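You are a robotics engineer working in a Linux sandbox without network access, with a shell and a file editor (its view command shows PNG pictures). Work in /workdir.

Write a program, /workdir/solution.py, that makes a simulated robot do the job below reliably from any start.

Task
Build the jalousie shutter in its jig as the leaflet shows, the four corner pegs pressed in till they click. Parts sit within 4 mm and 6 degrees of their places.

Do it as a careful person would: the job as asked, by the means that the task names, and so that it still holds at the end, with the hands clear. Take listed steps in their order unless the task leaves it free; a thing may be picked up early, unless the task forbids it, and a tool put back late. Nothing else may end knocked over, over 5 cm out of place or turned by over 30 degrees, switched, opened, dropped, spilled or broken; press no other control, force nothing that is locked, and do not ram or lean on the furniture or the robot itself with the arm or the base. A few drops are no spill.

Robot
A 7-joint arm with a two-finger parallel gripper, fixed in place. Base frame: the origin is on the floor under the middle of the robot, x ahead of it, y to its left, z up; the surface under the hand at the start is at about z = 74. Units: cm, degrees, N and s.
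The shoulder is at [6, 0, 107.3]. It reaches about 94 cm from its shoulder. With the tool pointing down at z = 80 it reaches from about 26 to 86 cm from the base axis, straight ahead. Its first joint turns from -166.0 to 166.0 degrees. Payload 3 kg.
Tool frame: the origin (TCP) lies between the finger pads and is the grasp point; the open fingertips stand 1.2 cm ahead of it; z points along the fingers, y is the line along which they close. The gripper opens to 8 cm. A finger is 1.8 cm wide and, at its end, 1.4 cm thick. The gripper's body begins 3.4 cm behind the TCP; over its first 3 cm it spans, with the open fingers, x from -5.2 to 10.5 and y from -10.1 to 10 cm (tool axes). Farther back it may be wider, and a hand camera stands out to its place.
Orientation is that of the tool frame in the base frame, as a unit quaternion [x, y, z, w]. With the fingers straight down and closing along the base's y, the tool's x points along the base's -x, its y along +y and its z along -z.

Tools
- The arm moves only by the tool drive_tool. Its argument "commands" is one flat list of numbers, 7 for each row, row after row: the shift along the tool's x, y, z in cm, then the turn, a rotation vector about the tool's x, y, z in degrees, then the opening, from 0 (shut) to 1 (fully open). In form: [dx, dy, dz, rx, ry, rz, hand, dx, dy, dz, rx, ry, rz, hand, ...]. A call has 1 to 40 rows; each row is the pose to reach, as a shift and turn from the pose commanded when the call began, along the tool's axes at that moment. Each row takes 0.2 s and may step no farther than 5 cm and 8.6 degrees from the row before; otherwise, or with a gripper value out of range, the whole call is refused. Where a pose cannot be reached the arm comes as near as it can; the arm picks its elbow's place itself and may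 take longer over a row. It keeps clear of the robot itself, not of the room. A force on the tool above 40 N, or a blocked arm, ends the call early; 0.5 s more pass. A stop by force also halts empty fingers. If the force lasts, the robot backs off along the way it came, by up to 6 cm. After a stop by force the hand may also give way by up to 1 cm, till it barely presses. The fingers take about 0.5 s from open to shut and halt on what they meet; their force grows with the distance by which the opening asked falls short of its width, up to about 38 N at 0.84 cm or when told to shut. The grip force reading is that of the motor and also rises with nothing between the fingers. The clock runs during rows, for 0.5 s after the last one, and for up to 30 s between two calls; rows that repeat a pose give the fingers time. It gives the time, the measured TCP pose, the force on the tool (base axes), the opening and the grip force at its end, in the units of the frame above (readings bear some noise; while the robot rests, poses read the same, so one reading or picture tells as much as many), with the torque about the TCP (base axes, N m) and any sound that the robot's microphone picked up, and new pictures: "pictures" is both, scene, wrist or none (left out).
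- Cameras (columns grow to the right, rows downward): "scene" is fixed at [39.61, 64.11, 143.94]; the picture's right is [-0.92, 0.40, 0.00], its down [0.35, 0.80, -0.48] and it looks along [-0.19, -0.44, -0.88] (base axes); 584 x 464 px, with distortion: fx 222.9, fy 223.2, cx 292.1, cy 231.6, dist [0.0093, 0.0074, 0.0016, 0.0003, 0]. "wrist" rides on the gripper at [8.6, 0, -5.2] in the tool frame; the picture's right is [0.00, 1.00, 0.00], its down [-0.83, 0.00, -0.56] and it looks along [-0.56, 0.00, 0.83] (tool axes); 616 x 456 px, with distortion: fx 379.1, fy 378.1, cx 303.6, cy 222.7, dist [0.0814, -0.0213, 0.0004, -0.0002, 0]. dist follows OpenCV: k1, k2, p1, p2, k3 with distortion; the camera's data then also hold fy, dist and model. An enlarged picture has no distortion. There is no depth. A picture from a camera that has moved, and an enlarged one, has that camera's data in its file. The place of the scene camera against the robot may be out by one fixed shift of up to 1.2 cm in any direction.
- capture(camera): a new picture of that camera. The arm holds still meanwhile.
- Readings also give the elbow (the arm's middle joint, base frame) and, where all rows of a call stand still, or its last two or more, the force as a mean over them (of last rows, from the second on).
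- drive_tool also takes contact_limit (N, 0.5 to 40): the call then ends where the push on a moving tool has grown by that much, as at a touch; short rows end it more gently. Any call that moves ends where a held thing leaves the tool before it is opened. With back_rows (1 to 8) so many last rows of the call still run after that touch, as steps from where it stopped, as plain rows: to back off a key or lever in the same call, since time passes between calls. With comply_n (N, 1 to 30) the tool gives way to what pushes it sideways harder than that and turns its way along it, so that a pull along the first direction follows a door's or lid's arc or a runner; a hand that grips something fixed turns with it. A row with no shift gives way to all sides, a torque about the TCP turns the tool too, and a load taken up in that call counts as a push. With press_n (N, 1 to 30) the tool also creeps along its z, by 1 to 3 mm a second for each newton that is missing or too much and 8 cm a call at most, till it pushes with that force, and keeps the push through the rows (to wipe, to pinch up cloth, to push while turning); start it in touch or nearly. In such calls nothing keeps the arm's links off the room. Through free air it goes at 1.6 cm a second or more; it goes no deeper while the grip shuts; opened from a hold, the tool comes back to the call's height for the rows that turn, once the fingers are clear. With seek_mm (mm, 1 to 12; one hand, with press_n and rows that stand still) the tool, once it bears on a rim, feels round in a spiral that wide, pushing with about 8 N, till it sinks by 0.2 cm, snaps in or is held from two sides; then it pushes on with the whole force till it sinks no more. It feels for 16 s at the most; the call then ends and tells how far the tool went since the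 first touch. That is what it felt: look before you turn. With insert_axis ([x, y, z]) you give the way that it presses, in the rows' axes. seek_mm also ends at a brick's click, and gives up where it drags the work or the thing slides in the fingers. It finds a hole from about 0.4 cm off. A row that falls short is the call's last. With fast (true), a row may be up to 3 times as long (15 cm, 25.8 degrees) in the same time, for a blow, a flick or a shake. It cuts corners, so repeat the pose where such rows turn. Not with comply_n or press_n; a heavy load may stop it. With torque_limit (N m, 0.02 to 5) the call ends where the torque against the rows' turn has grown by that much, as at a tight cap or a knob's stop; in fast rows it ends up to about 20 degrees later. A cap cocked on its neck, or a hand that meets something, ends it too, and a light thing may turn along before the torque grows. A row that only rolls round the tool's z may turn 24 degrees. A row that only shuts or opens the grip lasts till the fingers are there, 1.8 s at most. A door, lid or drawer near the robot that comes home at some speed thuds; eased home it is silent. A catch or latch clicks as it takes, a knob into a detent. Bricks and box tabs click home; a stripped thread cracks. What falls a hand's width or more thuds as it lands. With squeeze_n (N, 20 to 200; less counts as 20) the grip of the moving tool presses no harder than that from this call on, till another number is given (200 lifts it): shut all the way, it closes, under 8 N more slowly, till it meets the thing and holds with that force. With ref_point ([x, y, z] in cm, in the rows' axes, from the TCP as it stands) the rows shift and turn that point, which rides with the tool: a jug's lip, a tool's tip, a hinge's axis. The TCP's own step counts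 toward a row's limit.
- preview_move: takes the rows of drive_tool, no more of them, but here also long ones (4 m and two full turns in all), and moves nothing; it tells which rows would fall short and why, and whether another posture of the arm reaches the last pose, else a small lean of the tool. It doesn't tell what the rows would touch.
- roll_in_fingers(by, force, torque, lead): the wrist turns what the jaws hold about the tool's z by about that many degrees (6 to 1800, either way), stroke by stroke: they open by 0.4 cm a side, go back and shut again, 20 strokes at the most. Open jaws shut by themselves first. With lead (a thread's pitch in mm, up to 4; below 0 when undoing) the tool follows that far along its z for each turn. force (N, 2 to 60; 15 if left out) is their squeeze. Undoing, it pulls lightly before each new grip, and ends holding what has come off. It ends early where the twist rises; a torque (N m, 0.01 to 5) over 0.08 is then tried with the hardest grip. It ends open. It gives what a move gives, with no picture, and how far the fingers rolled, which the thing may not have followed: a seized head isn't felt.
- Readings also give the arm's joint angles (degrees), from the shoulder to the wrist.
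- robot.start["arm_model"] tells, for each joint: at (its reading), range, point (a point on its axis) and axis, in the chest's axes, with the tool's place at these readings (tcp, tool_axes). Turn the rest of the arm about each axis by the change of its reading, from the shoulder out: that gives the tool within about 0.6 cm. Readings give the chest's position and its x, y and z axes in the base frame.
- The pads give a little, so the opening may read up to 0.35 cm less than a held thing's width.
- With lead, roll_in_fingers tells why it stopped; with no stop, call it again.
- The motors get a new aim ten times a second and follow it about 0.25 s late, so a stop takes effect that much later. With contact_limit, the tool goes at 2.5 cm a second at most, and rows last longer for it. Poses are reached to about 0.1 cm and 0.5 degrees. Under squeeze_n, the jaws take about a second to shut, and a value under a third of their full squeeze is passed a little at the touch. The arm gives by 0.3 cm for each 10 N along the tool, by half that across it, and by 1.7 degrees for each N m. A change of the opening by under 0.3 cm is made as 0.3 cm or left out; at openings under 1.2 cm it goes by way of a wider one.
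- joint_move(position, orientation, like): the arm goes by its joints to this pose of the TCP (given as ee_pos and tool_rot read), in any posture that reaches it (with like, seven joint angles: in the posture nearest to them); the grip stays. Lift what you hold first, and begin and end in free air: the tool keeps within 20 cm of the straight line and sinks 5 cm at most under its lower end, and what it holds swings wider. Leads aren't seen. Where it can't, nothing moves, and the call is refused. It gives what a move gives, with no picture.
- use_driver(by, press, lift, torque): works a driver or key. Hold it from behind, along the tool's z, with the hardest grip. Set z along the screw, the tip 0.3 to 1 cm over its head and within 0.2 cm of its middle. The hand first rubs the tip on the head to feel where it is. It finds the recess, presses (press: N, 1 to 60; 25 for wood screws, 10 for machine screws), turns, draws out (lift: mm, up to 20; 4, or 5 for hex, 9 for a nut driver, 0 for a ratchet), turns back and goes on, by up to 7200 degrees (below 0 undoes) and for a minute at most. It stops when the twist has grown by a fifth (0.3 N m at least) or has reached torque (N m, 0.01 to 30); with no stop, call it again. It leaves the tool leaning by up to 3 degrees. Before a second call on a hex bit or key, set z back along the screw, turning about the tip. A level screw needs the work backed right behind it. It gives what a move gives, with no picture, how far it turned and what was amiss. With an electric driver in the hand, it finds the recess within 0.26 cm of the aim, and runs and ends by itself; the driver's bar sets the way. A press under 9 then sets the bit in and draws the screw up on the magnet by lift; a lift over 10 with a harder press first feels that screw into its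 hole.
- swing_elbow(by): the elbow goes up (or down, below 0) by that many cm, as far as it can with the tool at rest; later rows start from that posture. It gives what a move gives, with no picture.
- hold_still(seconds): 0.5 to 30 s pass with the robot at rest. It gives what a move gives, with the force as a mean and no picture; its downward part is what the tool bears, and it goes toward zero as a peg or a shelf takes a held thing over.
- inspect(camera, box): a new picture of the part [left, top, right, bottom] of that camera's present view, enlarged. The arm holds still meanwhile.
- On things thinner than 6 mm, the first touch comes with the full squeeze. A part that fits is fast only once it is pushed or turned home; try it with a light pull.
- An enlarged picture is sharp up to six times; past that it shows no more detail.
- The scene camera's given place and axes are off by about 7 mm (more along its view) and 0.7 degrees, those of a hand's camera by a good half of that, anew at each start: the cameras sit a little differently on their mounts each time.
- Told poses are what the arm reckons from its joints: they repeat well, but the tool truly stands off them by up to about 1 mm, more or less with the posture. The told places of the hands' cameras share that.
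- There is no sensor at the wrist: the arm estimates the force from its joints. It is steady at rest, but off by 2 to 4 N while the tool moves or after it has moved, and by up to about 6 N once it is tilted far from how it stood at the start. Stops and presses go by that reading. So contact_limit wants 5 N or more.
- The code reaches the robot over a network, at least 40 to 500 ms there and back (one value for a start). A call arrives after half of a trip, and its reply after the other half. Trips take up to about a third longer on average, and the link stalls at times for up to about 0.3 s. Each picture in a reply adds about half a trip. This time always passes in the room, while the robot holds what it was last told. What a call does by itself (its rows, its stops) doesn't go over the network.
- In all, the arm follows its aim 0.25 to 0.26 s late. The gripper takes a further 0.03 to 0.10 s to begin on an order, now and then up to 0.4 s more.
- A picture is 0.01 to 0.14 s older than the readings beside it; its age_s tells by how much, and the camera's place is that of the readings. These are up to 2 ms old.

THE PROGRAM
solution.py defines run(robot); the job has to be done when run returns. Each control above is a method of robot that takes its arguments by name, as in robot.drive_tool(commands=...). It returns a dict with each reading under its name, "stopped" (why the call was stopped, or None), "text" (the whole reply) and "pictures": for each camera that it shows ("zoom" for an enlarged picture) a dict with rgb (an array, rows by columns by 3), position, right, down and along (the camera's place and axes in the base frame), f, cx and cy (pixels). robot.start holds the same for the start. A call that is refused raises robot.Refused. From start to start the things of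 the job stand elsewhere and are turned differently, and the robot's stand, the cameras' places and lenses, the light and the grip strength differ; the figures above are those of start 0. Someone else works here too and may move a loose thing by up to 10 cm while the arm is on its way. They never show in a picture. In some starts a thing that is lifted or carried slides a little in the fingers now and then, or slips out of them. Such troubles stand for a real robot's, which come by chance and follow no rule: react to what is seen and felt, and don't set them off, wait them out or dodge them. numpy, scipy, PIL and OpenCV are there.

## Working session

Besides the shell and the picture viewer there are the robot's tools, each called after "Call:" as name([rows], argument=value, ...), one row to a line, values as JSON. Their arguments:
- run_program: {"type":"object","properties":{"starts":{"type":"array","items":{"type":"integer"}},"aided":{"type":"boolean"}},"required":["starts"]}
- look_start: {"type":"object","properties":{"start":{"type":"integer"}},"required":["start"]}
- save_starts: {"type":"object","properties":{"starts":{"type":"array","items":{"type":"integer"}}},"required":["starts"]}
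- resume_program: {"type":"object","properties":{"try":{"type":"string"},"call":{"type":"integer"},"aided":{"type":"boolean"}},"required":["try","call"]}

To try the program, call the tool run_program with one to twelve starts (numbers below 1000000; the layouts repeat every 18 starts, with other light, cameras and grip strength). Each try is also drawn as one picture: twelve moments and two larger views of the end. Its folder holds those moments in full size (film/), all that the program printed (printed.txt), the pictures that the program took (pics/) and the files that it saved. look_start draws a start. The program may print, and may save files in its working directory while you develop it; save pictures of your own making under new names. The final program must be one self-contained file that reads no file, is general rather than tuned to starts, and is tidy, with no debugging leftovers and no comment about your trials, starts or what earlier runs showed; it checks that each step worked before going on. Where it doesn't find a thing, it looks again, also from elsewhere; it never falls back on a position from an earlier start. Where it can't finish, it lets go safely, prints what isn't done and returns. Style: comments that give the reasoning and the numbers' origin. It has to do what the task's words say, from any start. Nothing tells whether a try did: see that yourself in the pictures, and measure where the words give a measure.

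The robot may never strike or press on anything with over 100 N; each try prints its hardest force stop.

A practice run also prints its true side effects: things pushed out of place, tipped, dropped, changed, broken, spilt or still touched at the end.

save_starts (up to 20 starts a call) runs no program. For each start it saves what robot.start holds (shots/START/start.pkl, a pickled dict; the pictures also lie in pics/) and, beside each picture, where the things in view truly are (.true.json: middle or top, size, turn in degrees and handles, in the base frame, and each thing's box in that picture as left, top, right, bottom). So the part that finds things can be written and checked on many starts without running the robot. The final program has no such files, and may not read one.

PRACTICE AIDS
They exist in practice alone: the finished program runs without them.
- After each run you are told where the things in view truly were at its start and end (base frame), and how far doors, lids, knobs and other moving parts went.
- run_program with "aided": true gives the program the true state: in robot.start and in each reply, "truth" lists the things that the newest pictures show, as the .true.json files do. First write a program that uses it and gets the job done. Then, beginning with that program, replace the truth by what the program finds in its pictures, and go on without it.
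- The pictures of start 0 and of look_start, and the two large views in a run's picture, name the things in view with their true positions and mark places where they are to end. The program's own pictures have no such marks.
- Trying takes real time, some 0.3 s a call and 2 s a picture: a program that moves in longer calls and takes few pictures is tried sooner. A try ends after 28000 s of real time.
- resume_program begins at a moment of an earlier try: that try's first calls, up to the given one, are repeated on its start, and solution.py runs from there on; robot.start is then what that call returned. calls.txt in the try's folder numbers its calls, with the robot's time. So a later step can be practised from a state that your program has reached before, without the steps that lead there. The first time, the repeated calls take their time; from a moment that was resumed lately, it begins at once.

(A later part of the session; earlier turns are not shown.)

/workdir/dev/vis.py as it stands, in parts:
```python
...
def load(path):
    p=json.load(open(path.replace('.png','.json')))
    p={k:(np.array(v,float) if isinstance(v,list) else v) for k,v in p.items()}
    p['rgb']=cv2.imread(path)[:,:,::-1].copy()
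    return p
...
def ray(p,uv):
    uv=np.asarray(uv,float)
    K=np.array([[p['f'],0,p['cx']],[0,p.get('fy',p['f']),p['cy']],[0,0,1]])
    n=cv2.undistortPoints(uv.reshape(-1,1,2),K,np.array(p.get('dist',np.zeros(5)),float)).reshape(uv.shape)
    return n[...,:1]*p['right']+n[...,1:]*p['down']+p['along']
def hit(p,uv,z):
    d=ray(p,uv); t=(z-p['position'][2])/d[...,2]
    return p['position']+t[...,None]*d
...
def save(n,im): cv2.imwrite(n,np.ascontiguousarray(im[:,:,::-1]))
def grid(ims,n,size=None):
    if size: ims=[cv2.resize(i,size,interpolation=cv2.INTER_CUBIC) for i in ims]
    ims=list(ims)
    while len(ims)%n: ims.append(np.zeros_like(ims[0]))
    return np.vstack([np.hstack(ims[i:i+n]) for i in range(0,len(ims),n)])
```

```bash
cd /workdir; cat src/b_vision.py; cat dev/lib.py dev/mot0.py dev/t1.py dev/vis.py; cat solution.py
```

```text
# ---------------------------------------------------------------------------------------------
# Vision
# ---------------------------------------------------------------------------------------------

def finger_boxes(opening):
    """Pads and the flared backs of both fingers, in the tool's frame."""
    inner = opening / 2
    return np.array([box((-0.9, 0.9), (side * (inner + a), side * (inner + b)), z)
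                     for side in (-1, 1)
                     for a, b, z in ((0, 1.4, (-0.8, 1.2)), (0.8, 2.0, (-1.6, -0.8)), (1.3, 2.6, (-3.4, -1.6)))])


class View:
    """A picture with its camera's pose; tool and opening tell where the fingers were."""

    BINS = 8

    def __init__(self, picture, mount=None, tool=None, opening=0.0):
        self.rgb = np.asarray(picture['rgb'], np.uint8)
        self.told = shift(*picture['position'])
        axes = np.column_stack([picture['right'], picture['down'], picture['along']])
        self.told[:3, :3] = Rotation.from_matrix(axes).as_matrix()
        self.pose = self.told if mount is None else self.told @ mount
        self.focal = np.array([picture['f'], picture.get('fy', picture['f'])], float)
        self.centre = np.array([picture['cx'], picture['cy']], float)
        self.dist = np.array(picture.get('dist', np.zeros(5)), float)
        self.tool, self.opening = tool, opening
        self.smooth = cv2.GaussianBlur(self.rgb.astype(np.float32), (0, 0), 0.7)
        # The table's hue is 10 to 18 degrees, the wood's 34 to 41, the paint's 205 to 222.
        hue, saturation, value = cv2.split(cv2.cvtColor(self.smooth / 255, cv2.COLOR_RGB2HSV))
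        self.colours = {'blue': (hue > 180) & (hue < 260) & (saturation > 0.12),
                        'wood': (hue > 25) & (hue < 55) & (saturation > 0.3),
                        'white': (saturation < 0.3) & (value > 0.25)}
        self.distances, self.threshold = self.edge_maps()

    def edge_maps(self):
        """For each of 8 edge directions, every pixel's distance from the nearest such edge."""
        image = cv2.GaussianBlur(self.smooth, (0, 0), 0.6)
        dx, dy = cv2.Sobel(image, cv2.CV_32F, 1, 0), cv2.Sobel(image, cv2.CV_32F, 0, 1)
        channel = (dx * dx + dy * dy).argmax(2)[..., None]
        dx, dy = (np.take_along_axis(d, channel, 2)[..., 0] for d in (dx, dy))
        grain = float(np.median(np.hypot(dx, dy)))
        low = max(10.0, 2.5 * grain)
        edges = cv2.Canny((8 * dx).astype(np.int16), (8 * dy).astype(np.int16), 8 * low, 14 * low,
                          L2gradient=True) > 0
        direction = (np.arctan2(dy, dx) / np.pi + 0.5) * self.BINS
        maps = []
        for k in range(self.BINS):
            alike = abs((direction - k + self.BINS / 2) % self.BINS - self.BINS / 2) < 1.0
            maps.append(cv2.distanceTransform((~(edges & alike)).astype(np.uint8), cv2.DIST_L2, 3))
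        return np.array(maps), low / 4

    def pixels(self, points):
        """Pixels of points given in the camera's frame, and whether they lie in the picture."""
        depth = np.maximum(points[..., 2], 1e-3)
        x, y = np.clip(points[..., 0] / depth, -1.6, 1.6), np.clip(points[..., 1] / depth, -1.6, 1.6)
        k1, k2, p1, p2, k3 = self.dist
        r2 = x * x + y * y
        gain = 1 + r2 * (k1 + r2 * (k2 + r2 * k3))
        u = self.centre[0] + self.focal[0] * (x * gain + 2 * p1 * x * y + p2 * (r2 + 2 * x * x))
        v = self.centre[1] + self.focal[1] * (y * gain + p1 * (r2 + 2 * y * y) + 2 * p2 * x * y)
        rows, columns = self.rgb.shape[:2]
        inside = (depth > 1) & (r2 < 2.5) & (u > 3) & (u < columns - 4) & (v > 3) & (v < rows - 4)
        return np.stack([u, v], -1), inside

    def project(self, points):
        return self.pixels(apply(inv(self.pose), points))

    def coloured(self, points, colour):
        """Which points show this colour, and which lie in the picture at all."""
        uv, inside = self.project(points)
        uv = (uv * inside[..., None] + 0.5).astype(int)
        return self.colours[colour][uv[..., 1], uv[..., 0]] & inside, inside

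    def hidden(self, points, things):
        """Which points the fingers or these things hide."""
        screens = [(thing.pose, thing.shape.boxes, -0.06) for thing in things]
        if self.tool is not None:
            screens.append((self.tool, finger_boxes(self.opening), 0.12))
        hidden = np.zeros(len(points), bool)
        for pose, boxes, margin in screens:
            back = inv(pose)
            hidden |= behind(apply(back, points), apply(back, self.pose[:3, 3]), boxes, margin)
        return hidden

    def visible(self, shape, pose, others):
        """The shape's edge samples that this view should show."""
        edges = shape.edges[facing(shape.edges, apply(inv(pose), self.pose[:3, 3])[None])[0]]
        edges = edges[self.project(apply(pose, edges[:, :3]))[1]]
        return edges[~self.hidden(apply(pose, edges[:, :3]), [Thing(shape, pose), *others])]

    def agreement(self, edges, poses, slack):
        """For each pose, the share of the edge samples with a like edge within about slack cm.

        Samples outside the picture count as half a miss, so that a thing mostly in view wins.
        """
        scores = []
        for start in range(0, len(poses), 2000):
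            local = (inv(self.pose) @ poses[start:start + 2000]).astype(np.float32)
            axes, origins = local[:, :3, :3].transpose(0, 2, 1), local[:, None, :3, 3]
            points = edges[:, :3].astype(np.float32) @ axes + origins
            tangents = edges[:, 3:6].astype(np.float32) @ axes
            shown = facing(edges, -(origins @ local[:, :3, :3])[:, 0])
            uv, inside = self.pixels(points)
            uv = (uv * inside[..., None] + 0.5).astype(int)
            way = tangents[..., :2] * points[..., 2:] - points[..., :2] * tangents[..., 2:]
            bins = np.rint(np.arctan2(way[..., 1], way[..., 0]) / np.pi * self.BINS).astype(int) % self.BINS
            reach = 1.0 + slack * self.focal[0] / np.maximum(points[..., 2], 1)
            hits = np.exp(-0.5 * (self.distances[bins, uv[..., 1], uv[..., 0]] / reach) ** 2)
            scores.append((hits * (shown & inside)).sum(1) / ((shown * (0.5 + 0.5 * inside)).sum(1) + 1))
        return np.concatenate(scores)

    def match(self, edges, pose, slack):
        """Looks across each edge sample for the picture's edge, up to slack cm and 2 pixels away.

        Gives the samples in the camera's frame, the gradient of their offset from the edge, that
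        offset in pixels, whether there is an edge at all, and the pixels to a cm.
        """
        local = inv(self.pose) @ pose
        points = apply(local, edges[:, :3])
        uv = self.pixels(points)[0]
        slopes = np.stack([self.pixels(points + 1e-3 * axis)[0] - uv for axis in np.eye(3)], 2) / 1e-3
        along = np.einsum('nij,nj->ni', slopes, edges[:, 3:6] @ local[:3, :3].T)
        along /= norm(along, axis=1, keepdims=True) + 1e-9
        across = along[:, ::-1] * (1, -1)
        scale = self.focal[0] / points[:, 2]
        reach = np.minimum(2.0 + slack * scale, 30.0)
        steps = np.arange(-np.ceil(reach.max()) - 2, np.ceil(reach.max()) + 2.1, 0.5)
        profile = 0
        for aside in (-1.5, 0, 1.5):
            grid = (uv[:, None] + steps[:, None] * across[:, None] + aside * along[:, None]).astype(np.float32)
            profile += cv2.remap(self.smooth, grid[..., 0], grid[..., 1], cv2.INTER_LINEAR,
                                 borderMode=cv2.BORDER_REPLICATE) / 3
        slope = norm(profile[:, 2:] - profile[:, :-2], axis=2)
        before, here, after, steps = slope[:, :-2], slope[:, 1:-1], slope[:, 2:], steps[2:-2]
        peaks = (here >= before) & (here > after) & (here > self.threshold) & (abs(steps) <= reach[:, None])
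        # The root keeps a strong edge nearby from stealing a faint one that is right on the spot.
        merit = peaks * np.sqrt(here) * np.exp(-(steps / reach[:, None]) ** 2)
        best = np.arange(len(uv)), merit.argmax(1)
        bend = np.minimum(before[best] - 2 * here[best] + after[best], -1e-6)
        misses = steps[best[1]] + 0.25 * np.clip((before[best] - after[best]) / bend, -1, 1)
        return points, np.einsum('ni,nij->nj', across, slopes), misses, peaks[best], scale


def facing(edges, eyes):
    """For each eye (in the shape's frame), which edge samples face it."""
    first, second = (eyes @ edges[:, k:k + 3].T > (edges[:, :3] * edges[:, k:k + 3]).sum(1) for k in (6, 9))
    return np.where(edges[:, 12] > 0, first ^ second, first | second)


def thinned(edges, count):
    """About count samples. Those across the shape are kept best: few of them fix it lengthwise."""
    lengthwise = abs(edges[:, 3]) > 0.99
    return np.vstack([group[np.unique(np.linspace(0, len(group) - 1, min(len(group), count // 2)).astype(int))]
                      for group in (edges[lengthwise], edges[~lengthwise])])


def normal_equations(view, edges, pose, slack):
    """Robust least squares terms for a step of the shape's pose (first six) and the camera's."""
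    points, gradient, misses, found, scale = view.match(edges, pose, slack)
    own = gradient @ (inv(view.pose) @ pose)[:3, :3]
    jacobian = np.hstack([own, np.radians(np.cross(edges[:, :3], own)),
                          -gradient, -np.radians(np.cross(points, gradient))])
    # An edge is good to half a pixel and the model to 0.2 mm. Neighbouring samples err alike,
    # so each counts as a tenth of a measurement.
    noise = np.hypot(0.5, 0.02 * scale)
    weights = 0.1 * found / noise ** 2 / (1 + (misses / (noise + 0.4 * slack * scale)) ** 2) ** 2
    return jacobian.T @ (weights[:, None] * jacobian), jacobian.T @ (weights * misses)


def refine(views, shape, pose, spread, others=(), slacks=(0.3, 0.2, 0.1, 0.05, 0.02, 0.0), prior=None):
    """Fits the pose to the pictures' edges; spread tells how far it may be off prior, per axis."""
    prior = pose if prior is None else prior
    stiffness = 1 / np.maximum(spread, 1e-4) ** 2
    for slack in slacks:
        matrix, vector = np.diag(stiffness), stiffness * offset(pose, prior)
        for view in views:
            edges = view.visible(shape, pose, others)
            if len(edges):
                terms = normal_equations(view, edges, pose, slack)
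                matrix, vector = matrix + terms[0][:6, :6], vector + terms[1][:6]
        pose = pose @ from_six(np.linalg.solve(matrix, vector))
    return pose


def quality(view, shape, pose, others=()):
    """How well the view bears out the shape at this pose, 0 to 1, by its edges and its colour."""
    edges = view.visible(shape, pose, others)
    if len(edges) < 15:
        return 0.0
    _, _, misses, found, scale = view.match(edges, pose, 0.03)
    good = found & (abs(misses) < 0.9 + 0.03 * scale)
    # Edges along and across count apart, or a long part would pass anywhere along its line.
    lengthwise = abs(edges[:, 3]) > 0.99
    shares = [good[group].mean() for group in (lengthwise, ~lengthwise) if group.sum() >= 6]
    core = apply(pose, shape.core)
    right, inside = view.coloured(core, shape.colour)
    shown = inside & ~view.hidden(core, others)
    colour = (right[shown].sum() + 1) / (shown.sum() + 1)
    return float(np.prod(shares) ** (1 / len(shares)) * min(1.0, colour / 0.8))


def best_nearby(view, shape, pose, ranges, slack, others=()):
    """Tries the pose shifted and turned over a grid; ranges holds the values for each of six axes."""
    edges = view.visible(shape, pose, others)
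    if len(edges) < 10:
        return pose
    steps = np.array(list(itertools.product(*ranges)), float)
    poses = np.tile(np.eye(4), (len(steps), 1, 1))
    poses[:, :3, 3] = steps[:, :3]
    poses[:, :3, :3] = Rotation.from_rotvec(steps[:, 3:], degrees=True).as_matrix()
    poses = pose @ poses
    # Of equal fits the one nearest to the given pose wins.
    strain = norm(steps / (abs(steps).max(0) + 1e-9), axis=1)
    return poses[(view.agreement(thinned(edges, 200), poses, slack) - 0.02 * strain).argmax()]


def span(half, step):
    count = int(round(half / step))
    return np.arange(-count, count + 1) * step


def level_spread(pose, flat=0.5, height=0.05, yaw=2.0):
    """Spread for a thing that rests on a level surface, along its own axes."""
    upright = abs(pose[2, :3]) > 0.7
    return np.r_[np.where(upright, height, flat), np.where(upright, yaw, 0.03)]


def search(view, shape, rest, centre, radius, step=0.4, turns=180, others=(), count=6):
    """Finds the shape within radius of centre, at any yaw; rest gives its height and attitude.

    Gives [(quality, pose)], the best first. Places are sifted by colour, then ranked by their
    edges, and the best few are fitted properly.
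    """
    line_steps = span(radius, step)
    spots = np.stack(np.meshgrid(line_steps, line_steps, [0.0]), -1).reshape(-1, 3)
    spots = spots[norm(spots, axis=1) <= radius] + (centre[0], centre[1], 0)
    spots = spots[view.project(spots + rest[:3, 3])[1]]
    core = shape.core[np.random.default_rng(0).permutation(len(shape.core))]
    # A step of yaw moves the shape's ends by about one step of the grid.
    yaw_step = min(12.0, np.degrees(1.3 * step / (shape.size.max() / 2)))
    poses = []
    for yaw in np.arange(0, turns, yaw_step):
        pose, left, wrong = turn(z=yaw) @ rest, spots, np.zeros(len(spots))
        for seen, point in enumerate(apply(pose, core)):
            right, inside = view.coloured(left + point, shape.colour)
            wrong = wrong + (inside & ~right) + 0.3 * ~inside
            keep = wrong <= 1.0 + 0.2 * seen
            left, wrong = left[keep], wrong[keep]
        batch = np.tile(pose, (len(left), 1, 1))
        batch[:, :3, 3] += left
        poses.append(batch)
    poses = np.concatenate(poses)
    if not len(poses):
        return []
    upward = shape.edges[~behind(shape.edges[:, :3], 60 * rest[2, :3], shape.boxes, -0.06)]
    for samples, keep in ((50, 4000), (260, 600)):
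        poses = poses[np.argsort(-view.agreement(thinned(upward, samples), poses, 0.45 * step))[:keep]]
    found = []
    while len(poses) and len(found) < count:
        pose = refine([view], shape, poses[0], level_spread(poses[0], 1.0, 0.15, 4.0), others,
                      np.array([1.0, 0.8, 0.5, 0.25, 0.1, 0.0]) * step)
        found.append((quality(view, shape, pose, others), pose))
        apart = norm(poses[:, :3, 3] - poses[0, :3, 3], axis=1) > 3 * step
        poses = poses[apart | (np.einsum('nij,ij->n', poses[:, :3, :3], poses[0, :3, :3]) < 2.97)]
    return sorted(found, key=lambda item: -item[0])


def calibrate(views, things, mount):
    """Fits the hand camera's mount together with the things that the views show from all sides."""
    # The mount is off by about 4 mm and 0.4 degrees. The things rest on a level table.
    mount_stiffness = 1 / np.array([0.5, 0.5, 0.5, 0.5, 0.5, 0.5]) ** 2
    size = 6 * len(things) + 6
    for slack in (0.9, 0.7, 0.5, 0.35, 0.2, 0.1, 0.05, 0.02, 0.0, 0.0):
        matrix, vector = np.zeros((size, size)), np.zeros(size)
        matrix[-6:, -6:] = np.diag(mount_stiffness)
        vector[-6:] = mount_stiffness * offset(mount, np.eye(4))
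        for k, thing in enumerate(things):
            index = np.r_[6 * k:6 * k + 6, size - 6:size]
            matrix[index[:6], index[:6]] += 1 / np.array([2, 2, 0.5, 1e-3, 1e-3, 3]) ** 2
            for view in views:
                view.pose = view.told @ mount
                edges = view.visible(thing.shape, thing.pose, [t for t in things if t is not thing])
                if len(edges):
                    terms = normal_equations(view, edges, thing.pose, slack)
                    matrix[np.ix_(index, index)] += terms[0]
                    vector[index] += terms[1]
        steps = np.linalg.solve(matrix, vector).reshape(-1, 6)
        mount = mount @ from_six(steps[-1])
        for thing, step in zip(things, steps):
            thing.pose = thing.pose @ from_six(step)
    for view in views:
        view.pose = view.told @ mount
    return mount


import sys, glob, json, pickle, time
sys.path.insert(0,'/workdir/dev')
from vis import load, save, grid
exec(''.join(open(f).read() for f in sorted(glob.glob('/workdir/src/*.py'))),globals())
np.set_printoptions(precision=2,suppress=True,linewidth=160)
def overlay(view,items,s=1.5,others=()):
    im=cv2.resize(view.rgb,None,fx=s,fy=s,interpolation=cv2.INTER_CUBIC)
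    for shape,pose in items:
        e=view.visible(shape,pose,others)
        if not len(e): continue
        _,_,m,f,sc=view.match(e,pose,0.03); good=f&(abs(m)<0.9+0.03*sc)
        for u,g in zip(view.project(apply(pose,e[:,:3]))[0],good):
            u=(u+0.5)*s-0.5; cv2.circle(im,(int(round(u[0])),int(round(u[1]))),1,(0,255,0) if g else (255,0,255),-1)
    return im
def xyy(p): return np.r_[p[:3,3],bearing(p[:3,0])]
import numpy as np, cv2
from scipy.spatial.transform import Rotation as Rot
CAM=np.array([8.6,0,-5.2]); ALONG=np.array([-0.5646,0,0.8254])
def down(yaw,pitch=0,roll=0):
    # yaw: heading of tool's -x (the way the camera looks)
    return Rot.from_euler('z',yaw,degrees=True)*Rot.from_quat([0,1,0,0])*Rot.from_euler('yx',[pitch,roll],degrees=True)
class Arm:
    def __init__(s,robot):
        s.r=robot; s.last=robot.start; s.sync(); s.hand=1.0
    def sync(s):
        s.p=np.array(s.last['ee_pos'],float); s.R=Rot.from_quat(s.last['tool_rot'])
    def go(s,p,R=None,step=4.0,ang=8.0,hold=1,hand=None,**kw):
        p=np.array(p,float); R=s.R if R is None else R
        if hand is not None: s.hand=hand
        d=s.R.inv().apply(p-s.p); rv=(s.R.inv()*R).as_rotvec(degrees=True)
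        n=max(1,int(np.ceil(max(np.linalg.norm(d)/step,np.linalg.norm(rv)/ang))))
        if n+hold>40:
            s.go(s.p+(p-s.p)/2,s.R*Rot.from_rotvec(rv/2,degrees=True),step,ang,0)
            return s.go(p,R,step,ang,hold,**kw)
        rows=[list(d*min(1,(i+1)/n))+list(rv*min(1,(i+1)/n))+[s.hand] for i in range(n+hold)]
        s.last=s.r.drive_tool(commands=[float(x) for r in rows for x in r],**kw)
        s.p=p; s.R=R
        e=np.array(s.last['ee_pos'])-p; er=(Rot.from_quat(s.last['tool_rot'])*R.inv()).as_rotvec(degrees=True)
        print('go',p.round(2),'err',e.round(2),er.round(2),'F',s.last['force'],s.last['stopped'],s.last['joint angles'],'t',s.last['time_s'])
        if s.last['stopped']: print(s.last['text']); s.sync()
        return s.last
    def look(s,X,R,dist,**kw):
        p=np.array(X,float)-R.apply(ALONG)*dist-R.apply(CAM)
        return s.go(p,R,**kw)
    def zoom(s,k,u=303.6,v=222.7):
        return s.r.inspect(camera='wrist',box=[u-308/k,v-228/k,u+308/k,v+228/k])
from lib import *
for i in range(18):
    s=pickle.load(open(f'shots/{i}/start.pkl','rb')); v=View(s['pictures']['scene']); t=time.time()
    r=search(v,JIG,shift(z=75),(40,20),80,step=1.5,count=3)
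    print(i,[(round(q,2),xyy(p).round(1).tolist()) for q,p in r],round(time.time()-t,1))
D='runs/004_start4/pics/'
mount=from_six(np.load('dev/m2.npy')[:6]); ims=[]
for n,shape,z,tr in [('013',STILES[0],75.9,180),('013',STRIP,74.5,180),('031',RAIL,75.9,180),('026',RAIL,75.9,180),('031',holder_shape('rack',RACK_BOXES,SLAT,RACK_SEATS),74,180),('024',holder_shape('block',BLOCK_BOXES,PEG,BLOCK_SEATS),74,180)]:
    v=View(load(D+n+'_wrist.png'),mount); t=time.time()
    r=search(v,shape,shift(z=z),(65,10),60,turns=tr)
    print(n,shape.name,[(round(q,2),xyy(p).round(1).tolist()) for q,p in r],round(time.time()-t,1))
    ims.append(overlay(v,[(shape,p) for q,p in r[:2 if shape.colour=='blue' else 1]],1))
save('v/a.png',grid(ims,3))
import numpy as np, cv2, json, pickle, glob
def load(path):
    p=json.load(open(path.replace('.png','.json')))
    p={k:(np.array(v,float) if isinstance(v,list) else v) for k,v in p.items()}
    p['rgb']=cv2.imread(path)[:,:,::-1].copy()
    return p
def proj(p,X):
    X=np.asarray(X,float); d=X-p['position']
    z=d@p['along']; x=d@p['right']/z; y=d@p['down']/z
    if 'dist' in p:
        k1,k2,p1,p2,k3=p['dist']; r2=x*x+y*y; g=1+k1*r2+k2*r2*r2+k3*r2**3
        x,y=x*g+2*p1*x*y+p2*(r2+2*x*x), y*g+p1*(r2+2*y*y)+2*p2*x*y
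    return np.stack([p['cx']+p['f']*x,p['cy']+p.get('fy',p['f'])*y],-1)
def ray(p,uv):
    uv=np.asarray(uv,float)
    K=np.array([[p['f'],0,p['cx']],[0,p.get('fy',p['f']),p['cy']],[0,0,1]])
    n=cv2.undistortPoints(uv.reshape(-1,1,2),K,np.array(p.get('dist',np.zeros(5)),float)).reshape(uv.shape)
    return n[...,:1]*p['right']+n[...,1:]*p['down']+p['along']
def hit(p,uv,z):
    d=ray(p,uv); t=(z-p['position'][2])/d[...,2]
    return p['position']+t[...,None]*d
def ortho(p,c,yaw,w,h,z,s):
    a=np.radians(yaw); ex=np.array([np.cos(a),np.sin(a),0]); ey=np.array([-np.sin(a),np.cos(a),0])
    u=(np.arange(int(w*s))-w*s/2)/s; v=-(np.arange(int(h*s))-h*s/2)/s
    X=np.array([c[0],c[1],z])+u[None,:,None]*ex+v[:,None,None]*ey
    m=proj(p,X).astype(np.float32)
    return cv2.remap(p['rgb'],m[...,0],m[...,1],cv2.INTER_CUBIC)
def save(n,im): cv2.imwrite(n,np.ascontiguousarray(im[:,:,::-1]))
def grid(ims,n,size=None):
    if size: ims=[cv2.resize(i,size,interpolation=cv2.INTER_CUBIC) for i in ims]
    ims=list(ims)
    while len(ims)%n: ims.append(np.zeros_like(ims[0]))
    return np.vstack([np.hstack(ims[i:i+n]) for i in range(0,len(ims),n)])
import numpy as np, cv2
from scipy.spatial.transform import Rotation as Rot
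CAM=np.array([8.6,0,-5.2]); ALONG=np.array([-0.5646,0,0.8254])
def down(yaw,pitch=0,roll=0):
    # yaw: heading of tool's -x (the way the camera looks)
    return Rot.from_euler('z',yaw,degrees=True)*Rot.from_quat([0,1,0,0])*Rot.from_euler('yx',[pitch,roll],degrees=True)
class Arm:
    def __init__(s,robot):
        s.r=robot; s.last=robot.start; s.sync(); s.hand=1.0
    def sync(s):
        s.p=np.array(s.last['ee_pos'],float); s.R=Rot.from_quat(s.last['tool_rot'])
    def go(s,p,R=None,step=4.0,ang=8.0,hold=1,hand=None,**kw):
        p=np.array(p,float); R=s.R if R is None else R
        if hand is not None: s.hand=hand
        d=s.R.inv().apply(p-s.p); rv=(s.R.inv()*R).as_rotvec(degrees=True)
        n=max(1,int(np.ceil(max(np.linalg.norm(d)/step,np.linalg.norm(rv)/ang))))
        if n+hold>40:
            s.go(s.p+(p-s.p)/2,s.R*Rot.from_rotvec(rv/2,degrees=True),step,ang,0)
            return s.go(p,R,step,ang,hold,**kw)
        rows=[list(d*min(1,(i+1)/n))+list(rv*min(1,(i+1)/n))+[s.hand] for i in range(n+hold)]
        s.last=s.r.drive_tool(commands=[float(x) for r in rows for x in r],**kw)
        s.p=p; s.R=R
        e=np.array(s.last['ee_pos'])-p; er=(Rot.from_quat(s.last['tool_rot'])*R.inv()).as_rotvec(degrees=True)
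        print('go',p.round(2),'err',e.round(2),er.round(2),'F',s.last['force'],s.last['stopped'],s.last['joint angles'],'t',s.last['time_s'])
        if s.last['stopped']: print(s.last['text']); s.sync()
        return s.last
    def look(s,X,R,dist,**kw):
        p=np.array(X,float)-R.apply(ALONG)*dist-R.apply(CAM)
        return s.go(p,R,**kw)
    def zoom(s,k,u=303.6,v=222.7):
        return s.r.inspect(camera='wrist',box=[u-308/k,v-228/k,u+308/k,v+228/k])
def zoomat(robot,X,half):
    p=robot.start['pictures']['scene']; d=np.array(X)-p['position']; z=d@p['along']
    u=p['cx']+p['f']*(d@p['right'])/z; v=p['cy']+p['f']*(d@p['down'])/z; h=half*p['f']/z
    robot.inspect(camera='scene',box=[u-h,v-h*0.795,u+h,v+h*0.795])
def run(robot):
    a=Arm(robot)
    a.go([45,10,105],down(0))
    a.look([50,8,77],down(0,25),22,pictures='wrist'); a.zoom(2.5)
    a.look([50,8,77],down(0,-15),25,pictures='wrist'); a.zoom(2.5)
    a.look([70,-23,76],down(0,-15),30,pictures='wrist'); a.zoom(2)
    # hand pictures: hand's x toward camera / y toward camera
    P=np.array([50,20,108.]); c=robot.start['pictures']['scene']['position']
    z=(c-P)/np.linalg.norm(c-P)
    a.go(P,down(108,-38),hand=0.2); zoomat(robot,P-8*a.R.apply([0,0,1]),20)
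    a.go(P,down(108,-38)*Rot.from_euler('z',90,degrees=True),hand=0.2); zoomat(robot,P-8*a.R.apply([0,0,1]),20)
    a.go(P,down(108,-38)*Rot.from_euler('z',180,degrees=True),hand=0.2); zoomat(robot,P-8*a.R.apply([0,0,1]),20)
    print(a.last['text'])
    a.go([60,0,100],down(0),hand=0.0,hold=4,pictures='wrist')
    print(a.last['text'])
    print(a.r.preview_move(commands=[-40,0,20,0,0,0,1])['text'])
```

View /workdir/start0/pics/000_scene.png

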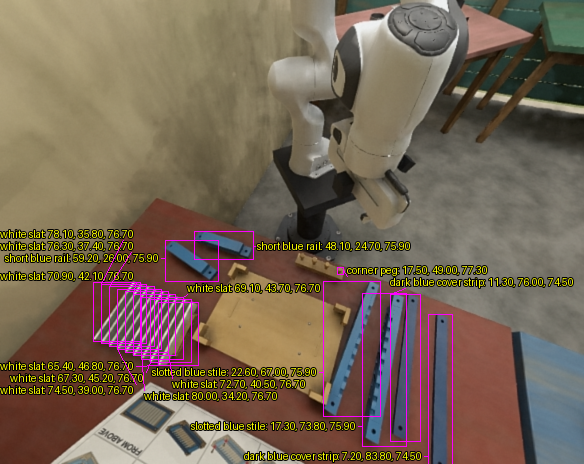

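```bash
cd /workdir; ls v runs/004_start4 runs/004_start4/pics | head -120; ls shots/0 shots/0/pics; python3 -c "
import json;d=json.load(open('shots/0/pics/000_scene.true.json'));print(json.dumps(d)[:2500])"
```

```text
runs/004_start4:
calls.txt
film
film.png
pics
printed.txt
solution.py

runs/004_start4/pics:
000_scene.json
000_scene.png
000_wrist.json
000_wrist.png
001_wrist.json
001_wrist.png
002_wrist.json
002_wrist.png
003_zoom.json
003_zoom.png
004_zoom.json
004_zoom.png
005_zoom.json
005_zoom.png
006_zoom.json
006_zoom.png
007_zoom.json
007_zoom.png
008_zoom.json
008_zoom.png
010_wrist.json
010_wrist.png
011_wrist.json
011_wrist.png
012_zoom.json
012_zoom.png
013_wrist.json
013_wrist.png
015_zoom.json
015_zoom.png
016_wrist.json
016_wrist.png
017_zoom.json
017_zoom.png
018_wrist.json
018_wrist.png
020_zoom.json
020_zoom.png
021_wrist.json
021_wrist.png
023_zoom.json
023_zoom.png
024_wrist.json
024_wrist.png
025_zoom.json
025_zoom.png
026_wrist.json
026_wrist.png
028_zoom.json
028_zoom.png
029_wrist.json
029_wrist.png
030_zoom.json
030_zoom.png
031_wrist.json
031_wrist.png
032_zoom.json
032_zoom.png
033_wrist.json
033_wrist.png
035_zoom.json
035_zoom.png

v:
a.png
b.png
c.png
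m0.png
m1.png
shots/0:
pics
start.pkl

shots/0/pics:
000_scene.json
000_scene.png
000_scene.true.json
000_wrist.json
000_wrist.png
000_wrist.true.json
{"time_s": 0.0, "things": [{"name": "short blue rail", "centre": [48.1, 24.7, 75.9], "size": [3.4, 20.0, 3.8], "yaw": 48.0, "tilt": 0, "foot_top_z": [74.0, 77.8], "box": [194, 231, 253, 259]}, {"name": "slotted blue stile", "centre": [22.6, 67.0, 75.9], "size": [34.0, 2.8, 3.8], "yaw": 39.0, "tilt": 0, "foot_top_z": [74.0, 77.8], "box": [323, 281, 380, 416]}, {"name": "dark blue cover strip", "centre": [11.3, 76.0, 74.5], "size": [34.0, 2.8, 1.0], "yaw": 46.0, "tilt": 0, "foot_top_z": [74.0, 75.0], "box": [390, 294, 420, 441]}, {"name": "short blue rail", "centre": [59.2, 26.0, 75.9], "size": [3.4, 20.0, 3.8], "yaw": 34.0, "tilt": 0, "foot_top_z": [74.0, 77.8], "box": [165, 240, 218, 281]}, {"name": "slotted blue stile", "centre": [17.3, 73.8, 75.9], "size": [34.0, 2.8, 3.8], "yaw": 44.0, "tilt": 0, "foot_top_z": [74.0, 77.8], "box": [362, 293, 406, 446]}, {"name": "dark blue cover strip", "centre": [7.2, 83.8, 74.5], "size": [34.0, 2.8, 1.0], "yaw": 47.0, "tilt": 0, "foot_top_z": [74.0, 75.0], "box": [428, 314, 452, 470]}, {"name": "white slat", "centre": [65.4, 46.8, 76.7], "size": [0.6, 15.8, 3.8], "yaw": -41.0, "tilt": 0, "foot_top_z": [74.8, 78.6], "box": [158, 302, 198, 365]}, {"name": "white slat", "centre": [67.3, 45.2, 76.7], "size": [0.6, 15.8, 3.8], "yaw": -41.0, "tilt": 0, "foot_top_z": [74.8, 78.6], "box": [150, 299, 191, 362]}, {"name": "white slat", "centre": [69.1, 43.7, 76.7], "size": [0.6, 15.8, 3.8], "yaw": -41.0, "tilt": 0, "foot_top_z": [74.8, 78.6], "box": [141, 297, 183, 359]}, {"name": "white slat", "centre": [70.9, 42.1, 76.7], "size": [0.6, 15.8, 3.8], "yaw": -41.0, "tilt": 0, "foot_top_z": [74.8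, 78.6], "box": [133, 294, 175, 355]}, {"name": "white slat", "centre": [72.7, 40.5, 76.7], "size": [0.6, 15.8, 3.8], "yaw": -41.0, "tilt": 0, "foot_top_z": [74.8, 78.6], "box": [125, 291, 168, 352]}, {"name": "white slat", "centre": [74.5, 39.0, 76.7], "size": [0.6, 15.8, 3.8], "yaw": -41.0, "tilt": 0, "foot_top_z": [74.8, 78.6], "box": [117, 289, 161, 349]}, {"name": "white slat", "centre": [76.3, 37.4, 76.7], "size": [0.6, 15.8, 3.8], "yaw": -41.0, "tilt": 0, "foot_top_z": [74.8, 78.6], "box": [109, 286, 154, 346]}, {"name": "white slat", "centre": [78.1, 35.8, 76.7], "size": [0.6, 15.8, 3.8], "yaw": -41.0, "tilt": 0, "foot_top_z": [74.8, 78.6], "box": [101, 284, 146, 343]}, {"name": "white slat", "centre": [80.0, 34.2, 76.7], "size": [0.6, 15.8, 3.8], "yaw": -41.0, "tilt": 0, "foot_top_z": [74.8, 78.6], "box": [93, 282, 140, 341]}, {"n
```

```bash
cd /workdir; python3 -c "
import sys; sys.path.insert(0,'dev')
from vis import *
D='runs/004_start4/pics/'
save('v/a.png',grid([load(D+n+'.png')['rgb'] for n in ['013_wrist','016_wrist','017_zoom','024_wrist','031_wrist','005_zoom']],3,(560,420)))
"; cat runs/004_start4/printed.txt | head -30; python3 -c "
import pickle;s=pickle.load(open('/workdir/shots/0/start.pkl','rb'));print({k:(v if k!='pictures' else '') for k,v in s.items()})"
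```

```text
go [ 45.  10. 105.] err [0.   0.09 0.04] [0. 0. 0.] F [-0.3, -1.5, -2.5] None [-5.3, -25.3, 19.0, 146.5, 9.4, 58.0, 7.0] t 2.0
time_s: 2.0
ee_pos: [45.0, 10.09, 105.04]
tool_rot: [0.0, 1.0, 0.0, 0.0]
force: [-0.3, -1.5, -2.5]
torque: [0.02, 0.16, 0.06]
opening: 7.99
grip_force: 0.0
joint angles: [-5.3, -25.3, 19.0, 146.5, 9.4, 58.0, 7.0]
elbow: [-0.2, 3.29, 139.21]
joints allow a turn about the tool's z of: [150.0, -230.0]
chest position: [-0.0, -0.02, 107.32]
chest axes: [[1.0, 0.0001, 0.0], [-0.0001, 1.0, 0.0], [0.0, 0.0, 1.0]]
go [ 55.   4. 110.] err [ 0.05 -0.01  0.04] [-0.13  0.19  0.09] F [-0.5, -0.3, -1.0] None [-9.8, -20.6, 14.4, 141.8, 5.5, 38.5, 0.8] t 3.7
go [ 69.08  10.5  106.12] err [ 0.04 -0.01 -0.03] [ 0.09  0.07 -0.14] F [-1.2, -1.0, -1.0] None [-3.1, 37.4, 17.6, 64.7, -4.9, 103.8, 13.3] t 7.4
go [58.86 26.   97.23] err [-0.04  0.05  0.01] [ 0.23  0.15 -0.04] F [-1.4, -2.7, -3.8] None [2.3, 25.3, 24.7, 99.0, -1.3, 75.9, 27.1] t 9.5
go [ 69.9   37.   102.19] err [-2.17 -2.22 -1.  ] [ 0.06 -1.35 -0.25] F [-0.3, -1.8, -1.0] None [18.4, 59.8, 21.9, 34.2, -6.2, 108.3, 32.5] t 11.8
go [62.   28.66 95.56] err [-2.03 -2.22 -1.12] [-0.08 -1.22 -0.16] F [-1.2, -0.2, -1.0] None [-10.3, 21.6, 38.5, 115.2, -18.8, 48.1, -51.0] t 15.4
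go [62.   22.47 91.53] err [-2.   -2.24 -1.08] [ 0.04 -0.96 -0.17] F [0.3, 0.3, -0.5] None [-31.3, 24.7, 48.9, 126.8, 1.7, 30.4, -77.5] t 17.2
go [62.   51.53 91.53] err [-1.95 -2.25 -1.18] [-0.11 -1.08 -0.06] F [-0.8, 1.0, -1.0] None [75.9, 73.1, -65.6, 54.8, 43.6, 89.6, 118.7] t 23.8
go [42.79  8.   94.91] err [-2.08 -2.2  -1.49] [ 0.11 -1.26  0.11] F [-0.8, 0.2, -1.5] None [136.8, 35.9, -120.4, 161.4, 43.9, 46.6, -21.9] t 27.4
go [ 45.66 -22.    96.56] err [-2.15 -2.18 -1.41] [ 0.11 -1.26  0.  ] F [-2.3, -0.5, -1.7] None [100.1, 10.1, -132.3, 146.4, 12.7, 40.2, -42.3] t 30.9
go [ 61.66 -23.    96.56] err [-2.09 -2.2  -1.18] [ 0.   -0.92 -0.11] F [-0.7, 0.4, -0.9] None [108.9, -22.0, -131.7, 116.6, -21.1, 49.4, -11.0] t 33.1
go [ 70.38 -23.   100.23] err [-2.13 -2.22 -0.91] [ 0.11 -0.87 -0.02] F [-1.4, -0.9, -2.2] None [137.5, -50.2, -139.7, 61.2, -33.4, 102.1, -7.1] t 35.2
go [70.   -5.53 98.21] err [-2.13 -2.19 -0.98] [ 0.24 -1.05 -0.16] F [0.4, -2.2, -3.8] None [133.7, -24.2, -137.2, 108.8, -19.8, 53.6, 95.9] t 38.8
{'stopped': None, 'text': 'time_s: 0.0\nee_pos: [16.23, 43.11, 105.73]\ntool_rot: [-0.002, 1.0, 0.002, 0.001]\nforce: [0.0, 0.0, 0.0]\ntorque: [0.0, 0.0, 0.0]\nopening: 8.01\ngrip_force: 0.1\njoint angles: [75.4, -17.1, 1.3, 139.4, 0.3, 57.5, 76.2]\nelbow: [5.49, -1.29, 139.89]\nchest position: [-0.0, 0.01, 107.3]\nchest axes: [[1.0, 0.0004, 0.0], [-0.0004, 1.0, 0.0], [0.0, 0.0, 1.0]]', 'time_s': 0.0, 'ee_pos': [16.23, 43.11, 105.73], 'tool_rot': [-0.002, 1.0, 0.002, 0.001], 'force': [0.0, 0.0, 0.0], 'torque': [0.0, 0.0, 0.0], 'opening': 8.01, 'grip_force': 0.1, 'joint angles': [75.4, -17.1, 1.3, 139.4, 0.3, 57.5, 76.2], 'elbow': [5.49, -1.29, 139.89], 'chest position': [-0.0, 0.01, 107.3], 'chest axes': [[1.0, 0.0004, 0.0], [-0.0004, 1.0, 0.0], [0.0, 0.0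, 1.0]], 'pictures': '', 'arm_model': {'at': [75.37, -17.14, 1.27, 139.39, 0.34, 57.54, 76.24], 'range': [[-164.0, 164.0], [-99.0, 99.0], [-164.0, 164.0], [6.0, 174.0], [-164.0, 164.0], [-33.0, 179.0], [-209.0, 119.0]], 'point': [[6.0, 0.0, 0.0], [6.0, 0.0, 0.0], [3.65, -9.01, 30.2], [5.46, -1.34, 32.63], [14.11, 34.51, 19.11], [14.11, 34.51, 19.11], [16.2, 43.1, 8.44]], 'axis': [[0.0, 0.0, 1.0], [-0.9676, 0.2526, 0.0], [-0.0744, -0.2851, 0.9556], [-0.9727, 0.2321, -0.0065], [0.1997, 0.8217, -0.5338], [-0.9719, 0.2352, -0.0015], [0.0023, 0.0031, -1.0]], 'slides': [False, False, False, False, False, False, False], 'tcp': [16.23, 43.13, -1.56], 'tool_axes': [[-1.0, -0.0027, -0.0023], [-0.0027, 1.0, 0.0031], [0.0023, 0.0031, -1.0]]}}
```

View /workdir/v/a.png

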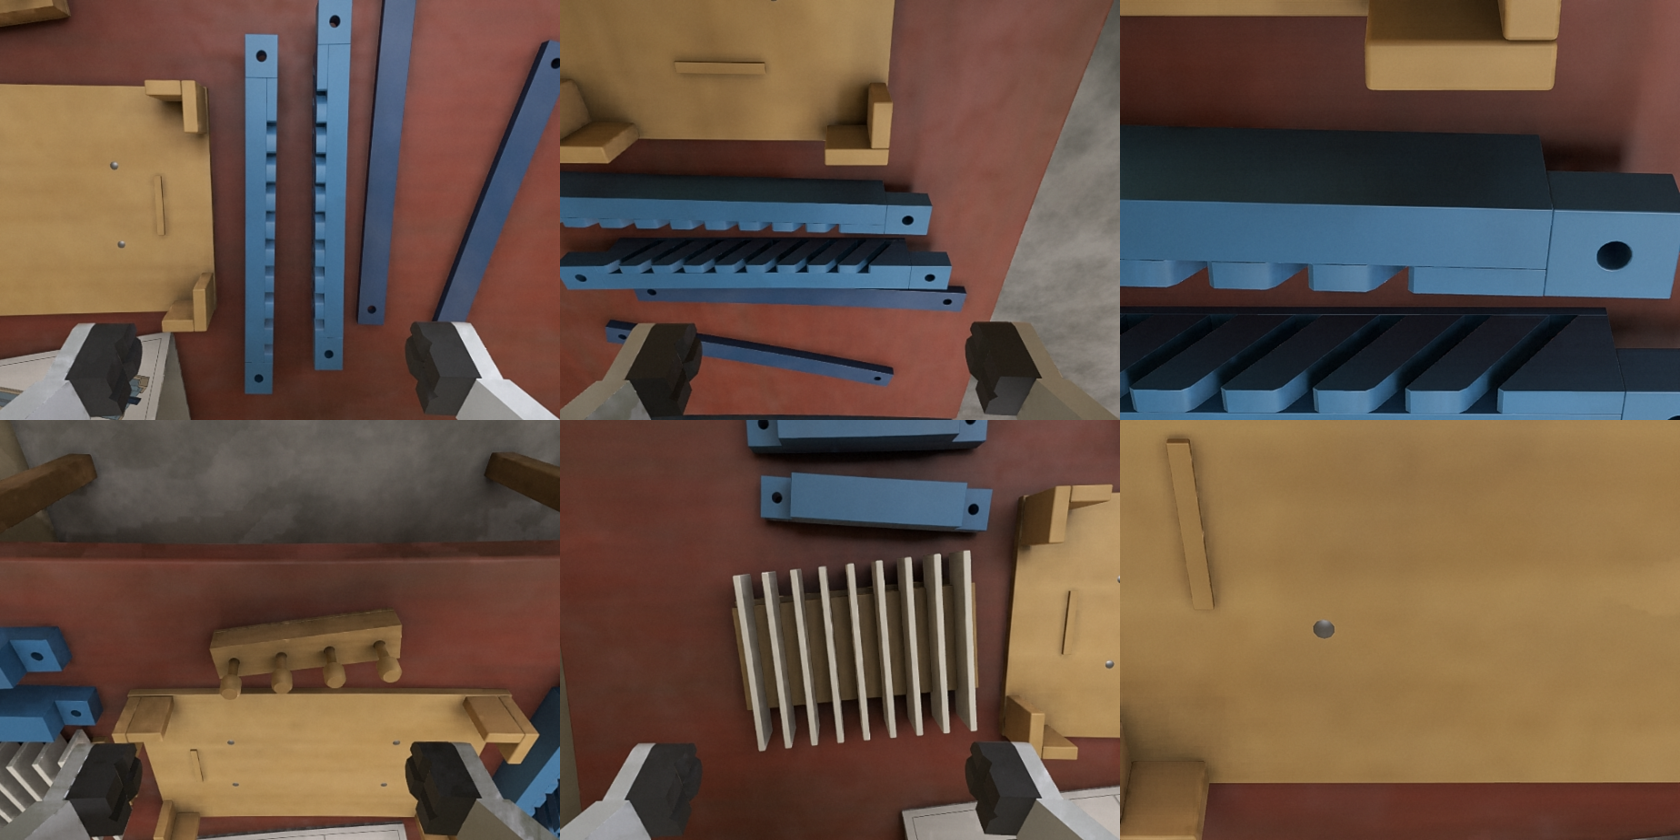

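```bash
cd /workdir; python3 -c "
import json
for i in range(18):
    d=json.load(open(f'shots/{i}/pics/000_scene.true.json'))
    print(i,[(t['name'],t['centre'],t['size'],t['yaw'],t['tilt']) for t in d['things'] if not any(k in t['name'] for k in ('slat','rail','stile','strip'))])
print(d.keys())
"; python3 -c "
import sys; sys.path.insert(0,'dev')
from vis import *
save('v/a.png',grid([load(f'shots/{i}/pics/000_scene.png')['rgb'] for i in (1,4,7,9,12,15)],3))
"
```

```text
0 [('corner peg', [17.5, 49.0, 77.3], [1.6, 1.6, 5.8], -45.0, 0)]
1 [('corner peg', [22.8, 53.6, 77.3], [1.6, 1.6, 5.8], -52.0, 0)]
2 [('corner peg', [25.3, 45.5, 77.3], [1.6, 1.6, 5.8], -48.0, 0)]
3 [('corner peg', [19.5, 55.5, 77.3], [1.6, 1.6, 5.8], -45.0, 0)]
4 [('corner peg', [49.2, 14.3, 77.3], [1.6, 1.6, 5.8], -81.0, 0)]
5 [('corner peg', [28.1, 41.9, 77.3], [1.6, 1.6, 5.8], -50.0, 0)]
6 [('corner peg', [35.3, 42.2, 77.3], [1.6, 1.6, 5.8], -49.0, 0)]
7 [('corner peg', [21.3, 49.3, 77.3], [1.6, 1.6, 5.8], -33.0, 0)]
8 [('corner peg', [17.6, 51.0, 77.3], [1.6, 1.6, 5.8], -39.0, 0)]
9 [('corner peg', [24.4, 44.4, 77.3], [1.6, 1.6, 5.8], -20.0, 0)]
10 [('corner peg', [22.1, 48.5, 77.3], [1.6, 1.6, 5.8], -44.0, 0)]
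11 [('corner peg', [16.1, 51.0, 77.3], [1.6, 1.6, 5.8], -28.0, 0)]
12 [('corner peg', [23.5, 42.9, 77.3], [1.6, 1.6, 5.8], -48.0, 0)]
13 [('corner peg', [21.8, 48.9, 77.3], [1.6, 1.6, 5.8], -53.0, 0)]
14 [('corner peg', [22.7, 44.9, 77.3], [1.6, 1.6, 5.8], -20.0, 0)]
15 [('corner peg', [22.2, 54.2, 77.3], [1.6, 1.6, 5.8], -56.0, 0)]
16 [('corner peg', [28.2, 47.2, 77.3], [1.6, 1.6, 5.8], -51.0, 0)]
17 [('corner peg', [25.1, 46.4, 77.3], [1.6, 1.6, 5.8], -58.0, 0)]
dict_keys(['time_s', 'things'])
```

View /workdir/v/a.png

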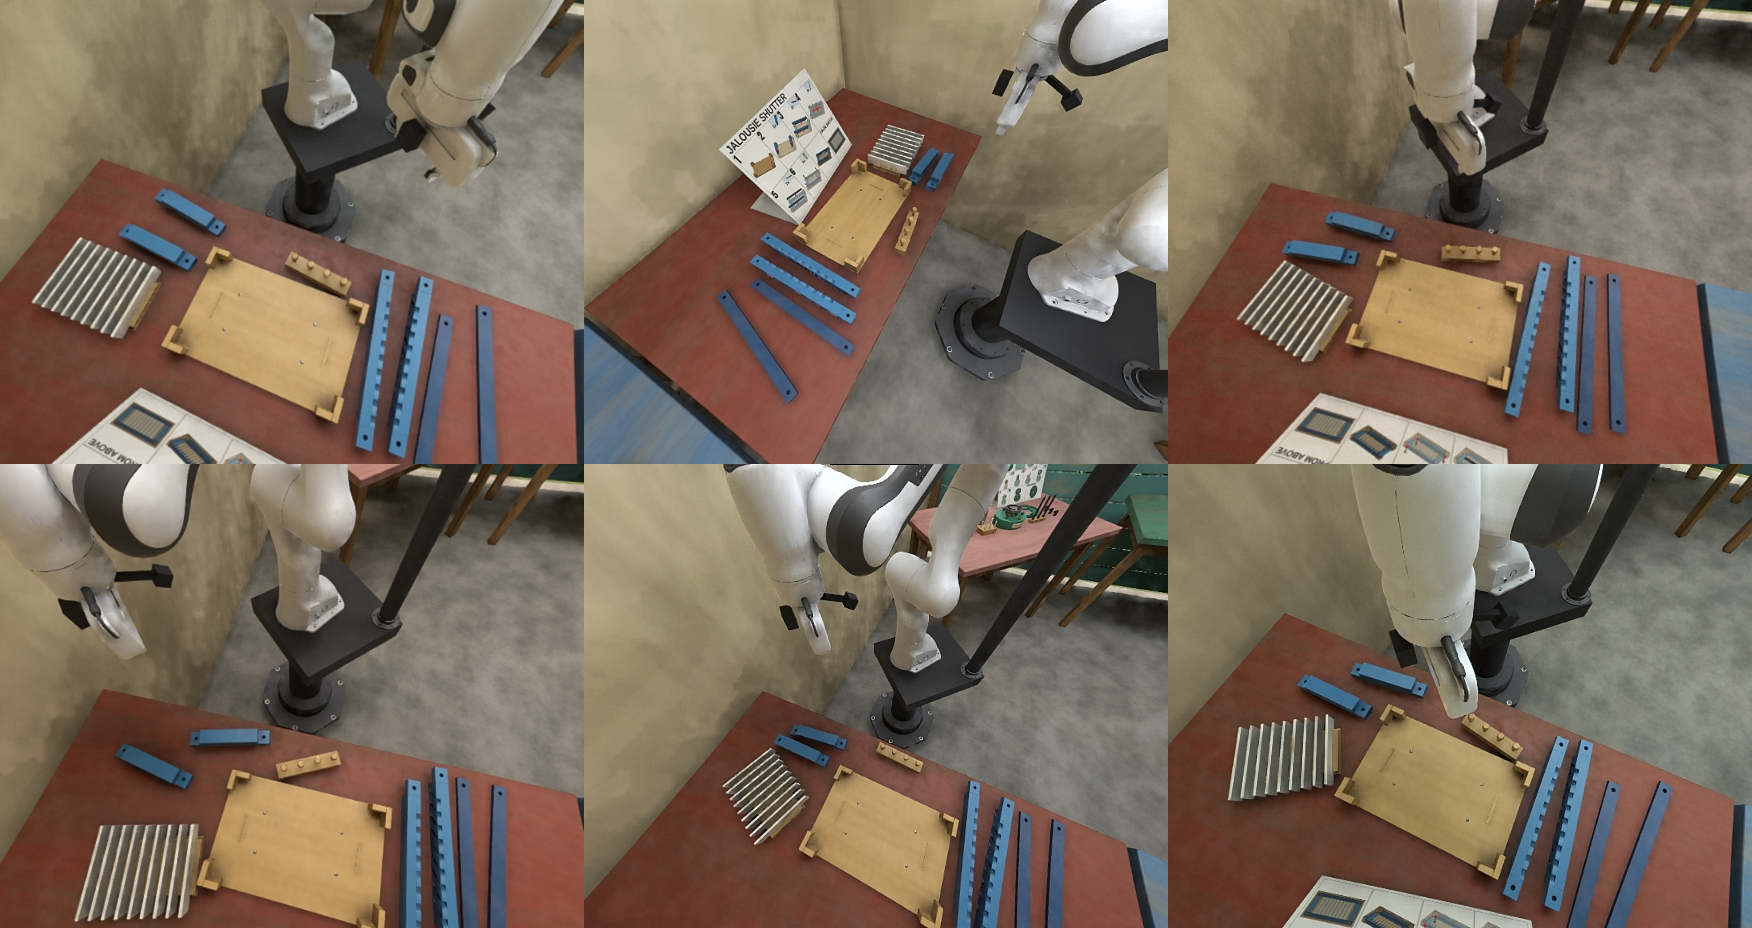

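```bash
cd /workdir; python3 -c "
import sys; sys.path.insert(0,'dev')
from vis import *
p=load('shots/4/pics/000_scene.png')
for z in (74,75):
  b=hit(p,[[805-584,224],[850-584,143]],z); print(b, np.linalg.norm(b[0]-b[1]))
  e=(b[1]-b[0])/np.linalg.norm(b[1]-b[0])
  for bb,uv in zip(b,[[720-584,148],[805-584,68]]):
    d=ray(p,uv); t=((bb-p['position'])@e)/(d@e); print(p['position']+t*d)
"
```

```text
[[ 82.79136575  23.09563779  74.        ]
 [ 91.07187828 -18.26202715  74.        ]] 42.17847006442652
[ 97.80821559  26.10226821 101.9994036 ]
[104.10764096 -15.6520443  100.94626377]
[[ 82.18685795  23.46762696  75.        ]
 [ 90.34900981 -17.29887639  75.        ]] 41.57557598117285
[ 96.98905871  26.43128095 102.59918343]
[103.19844083 -14.72620032 101.56109705]
```

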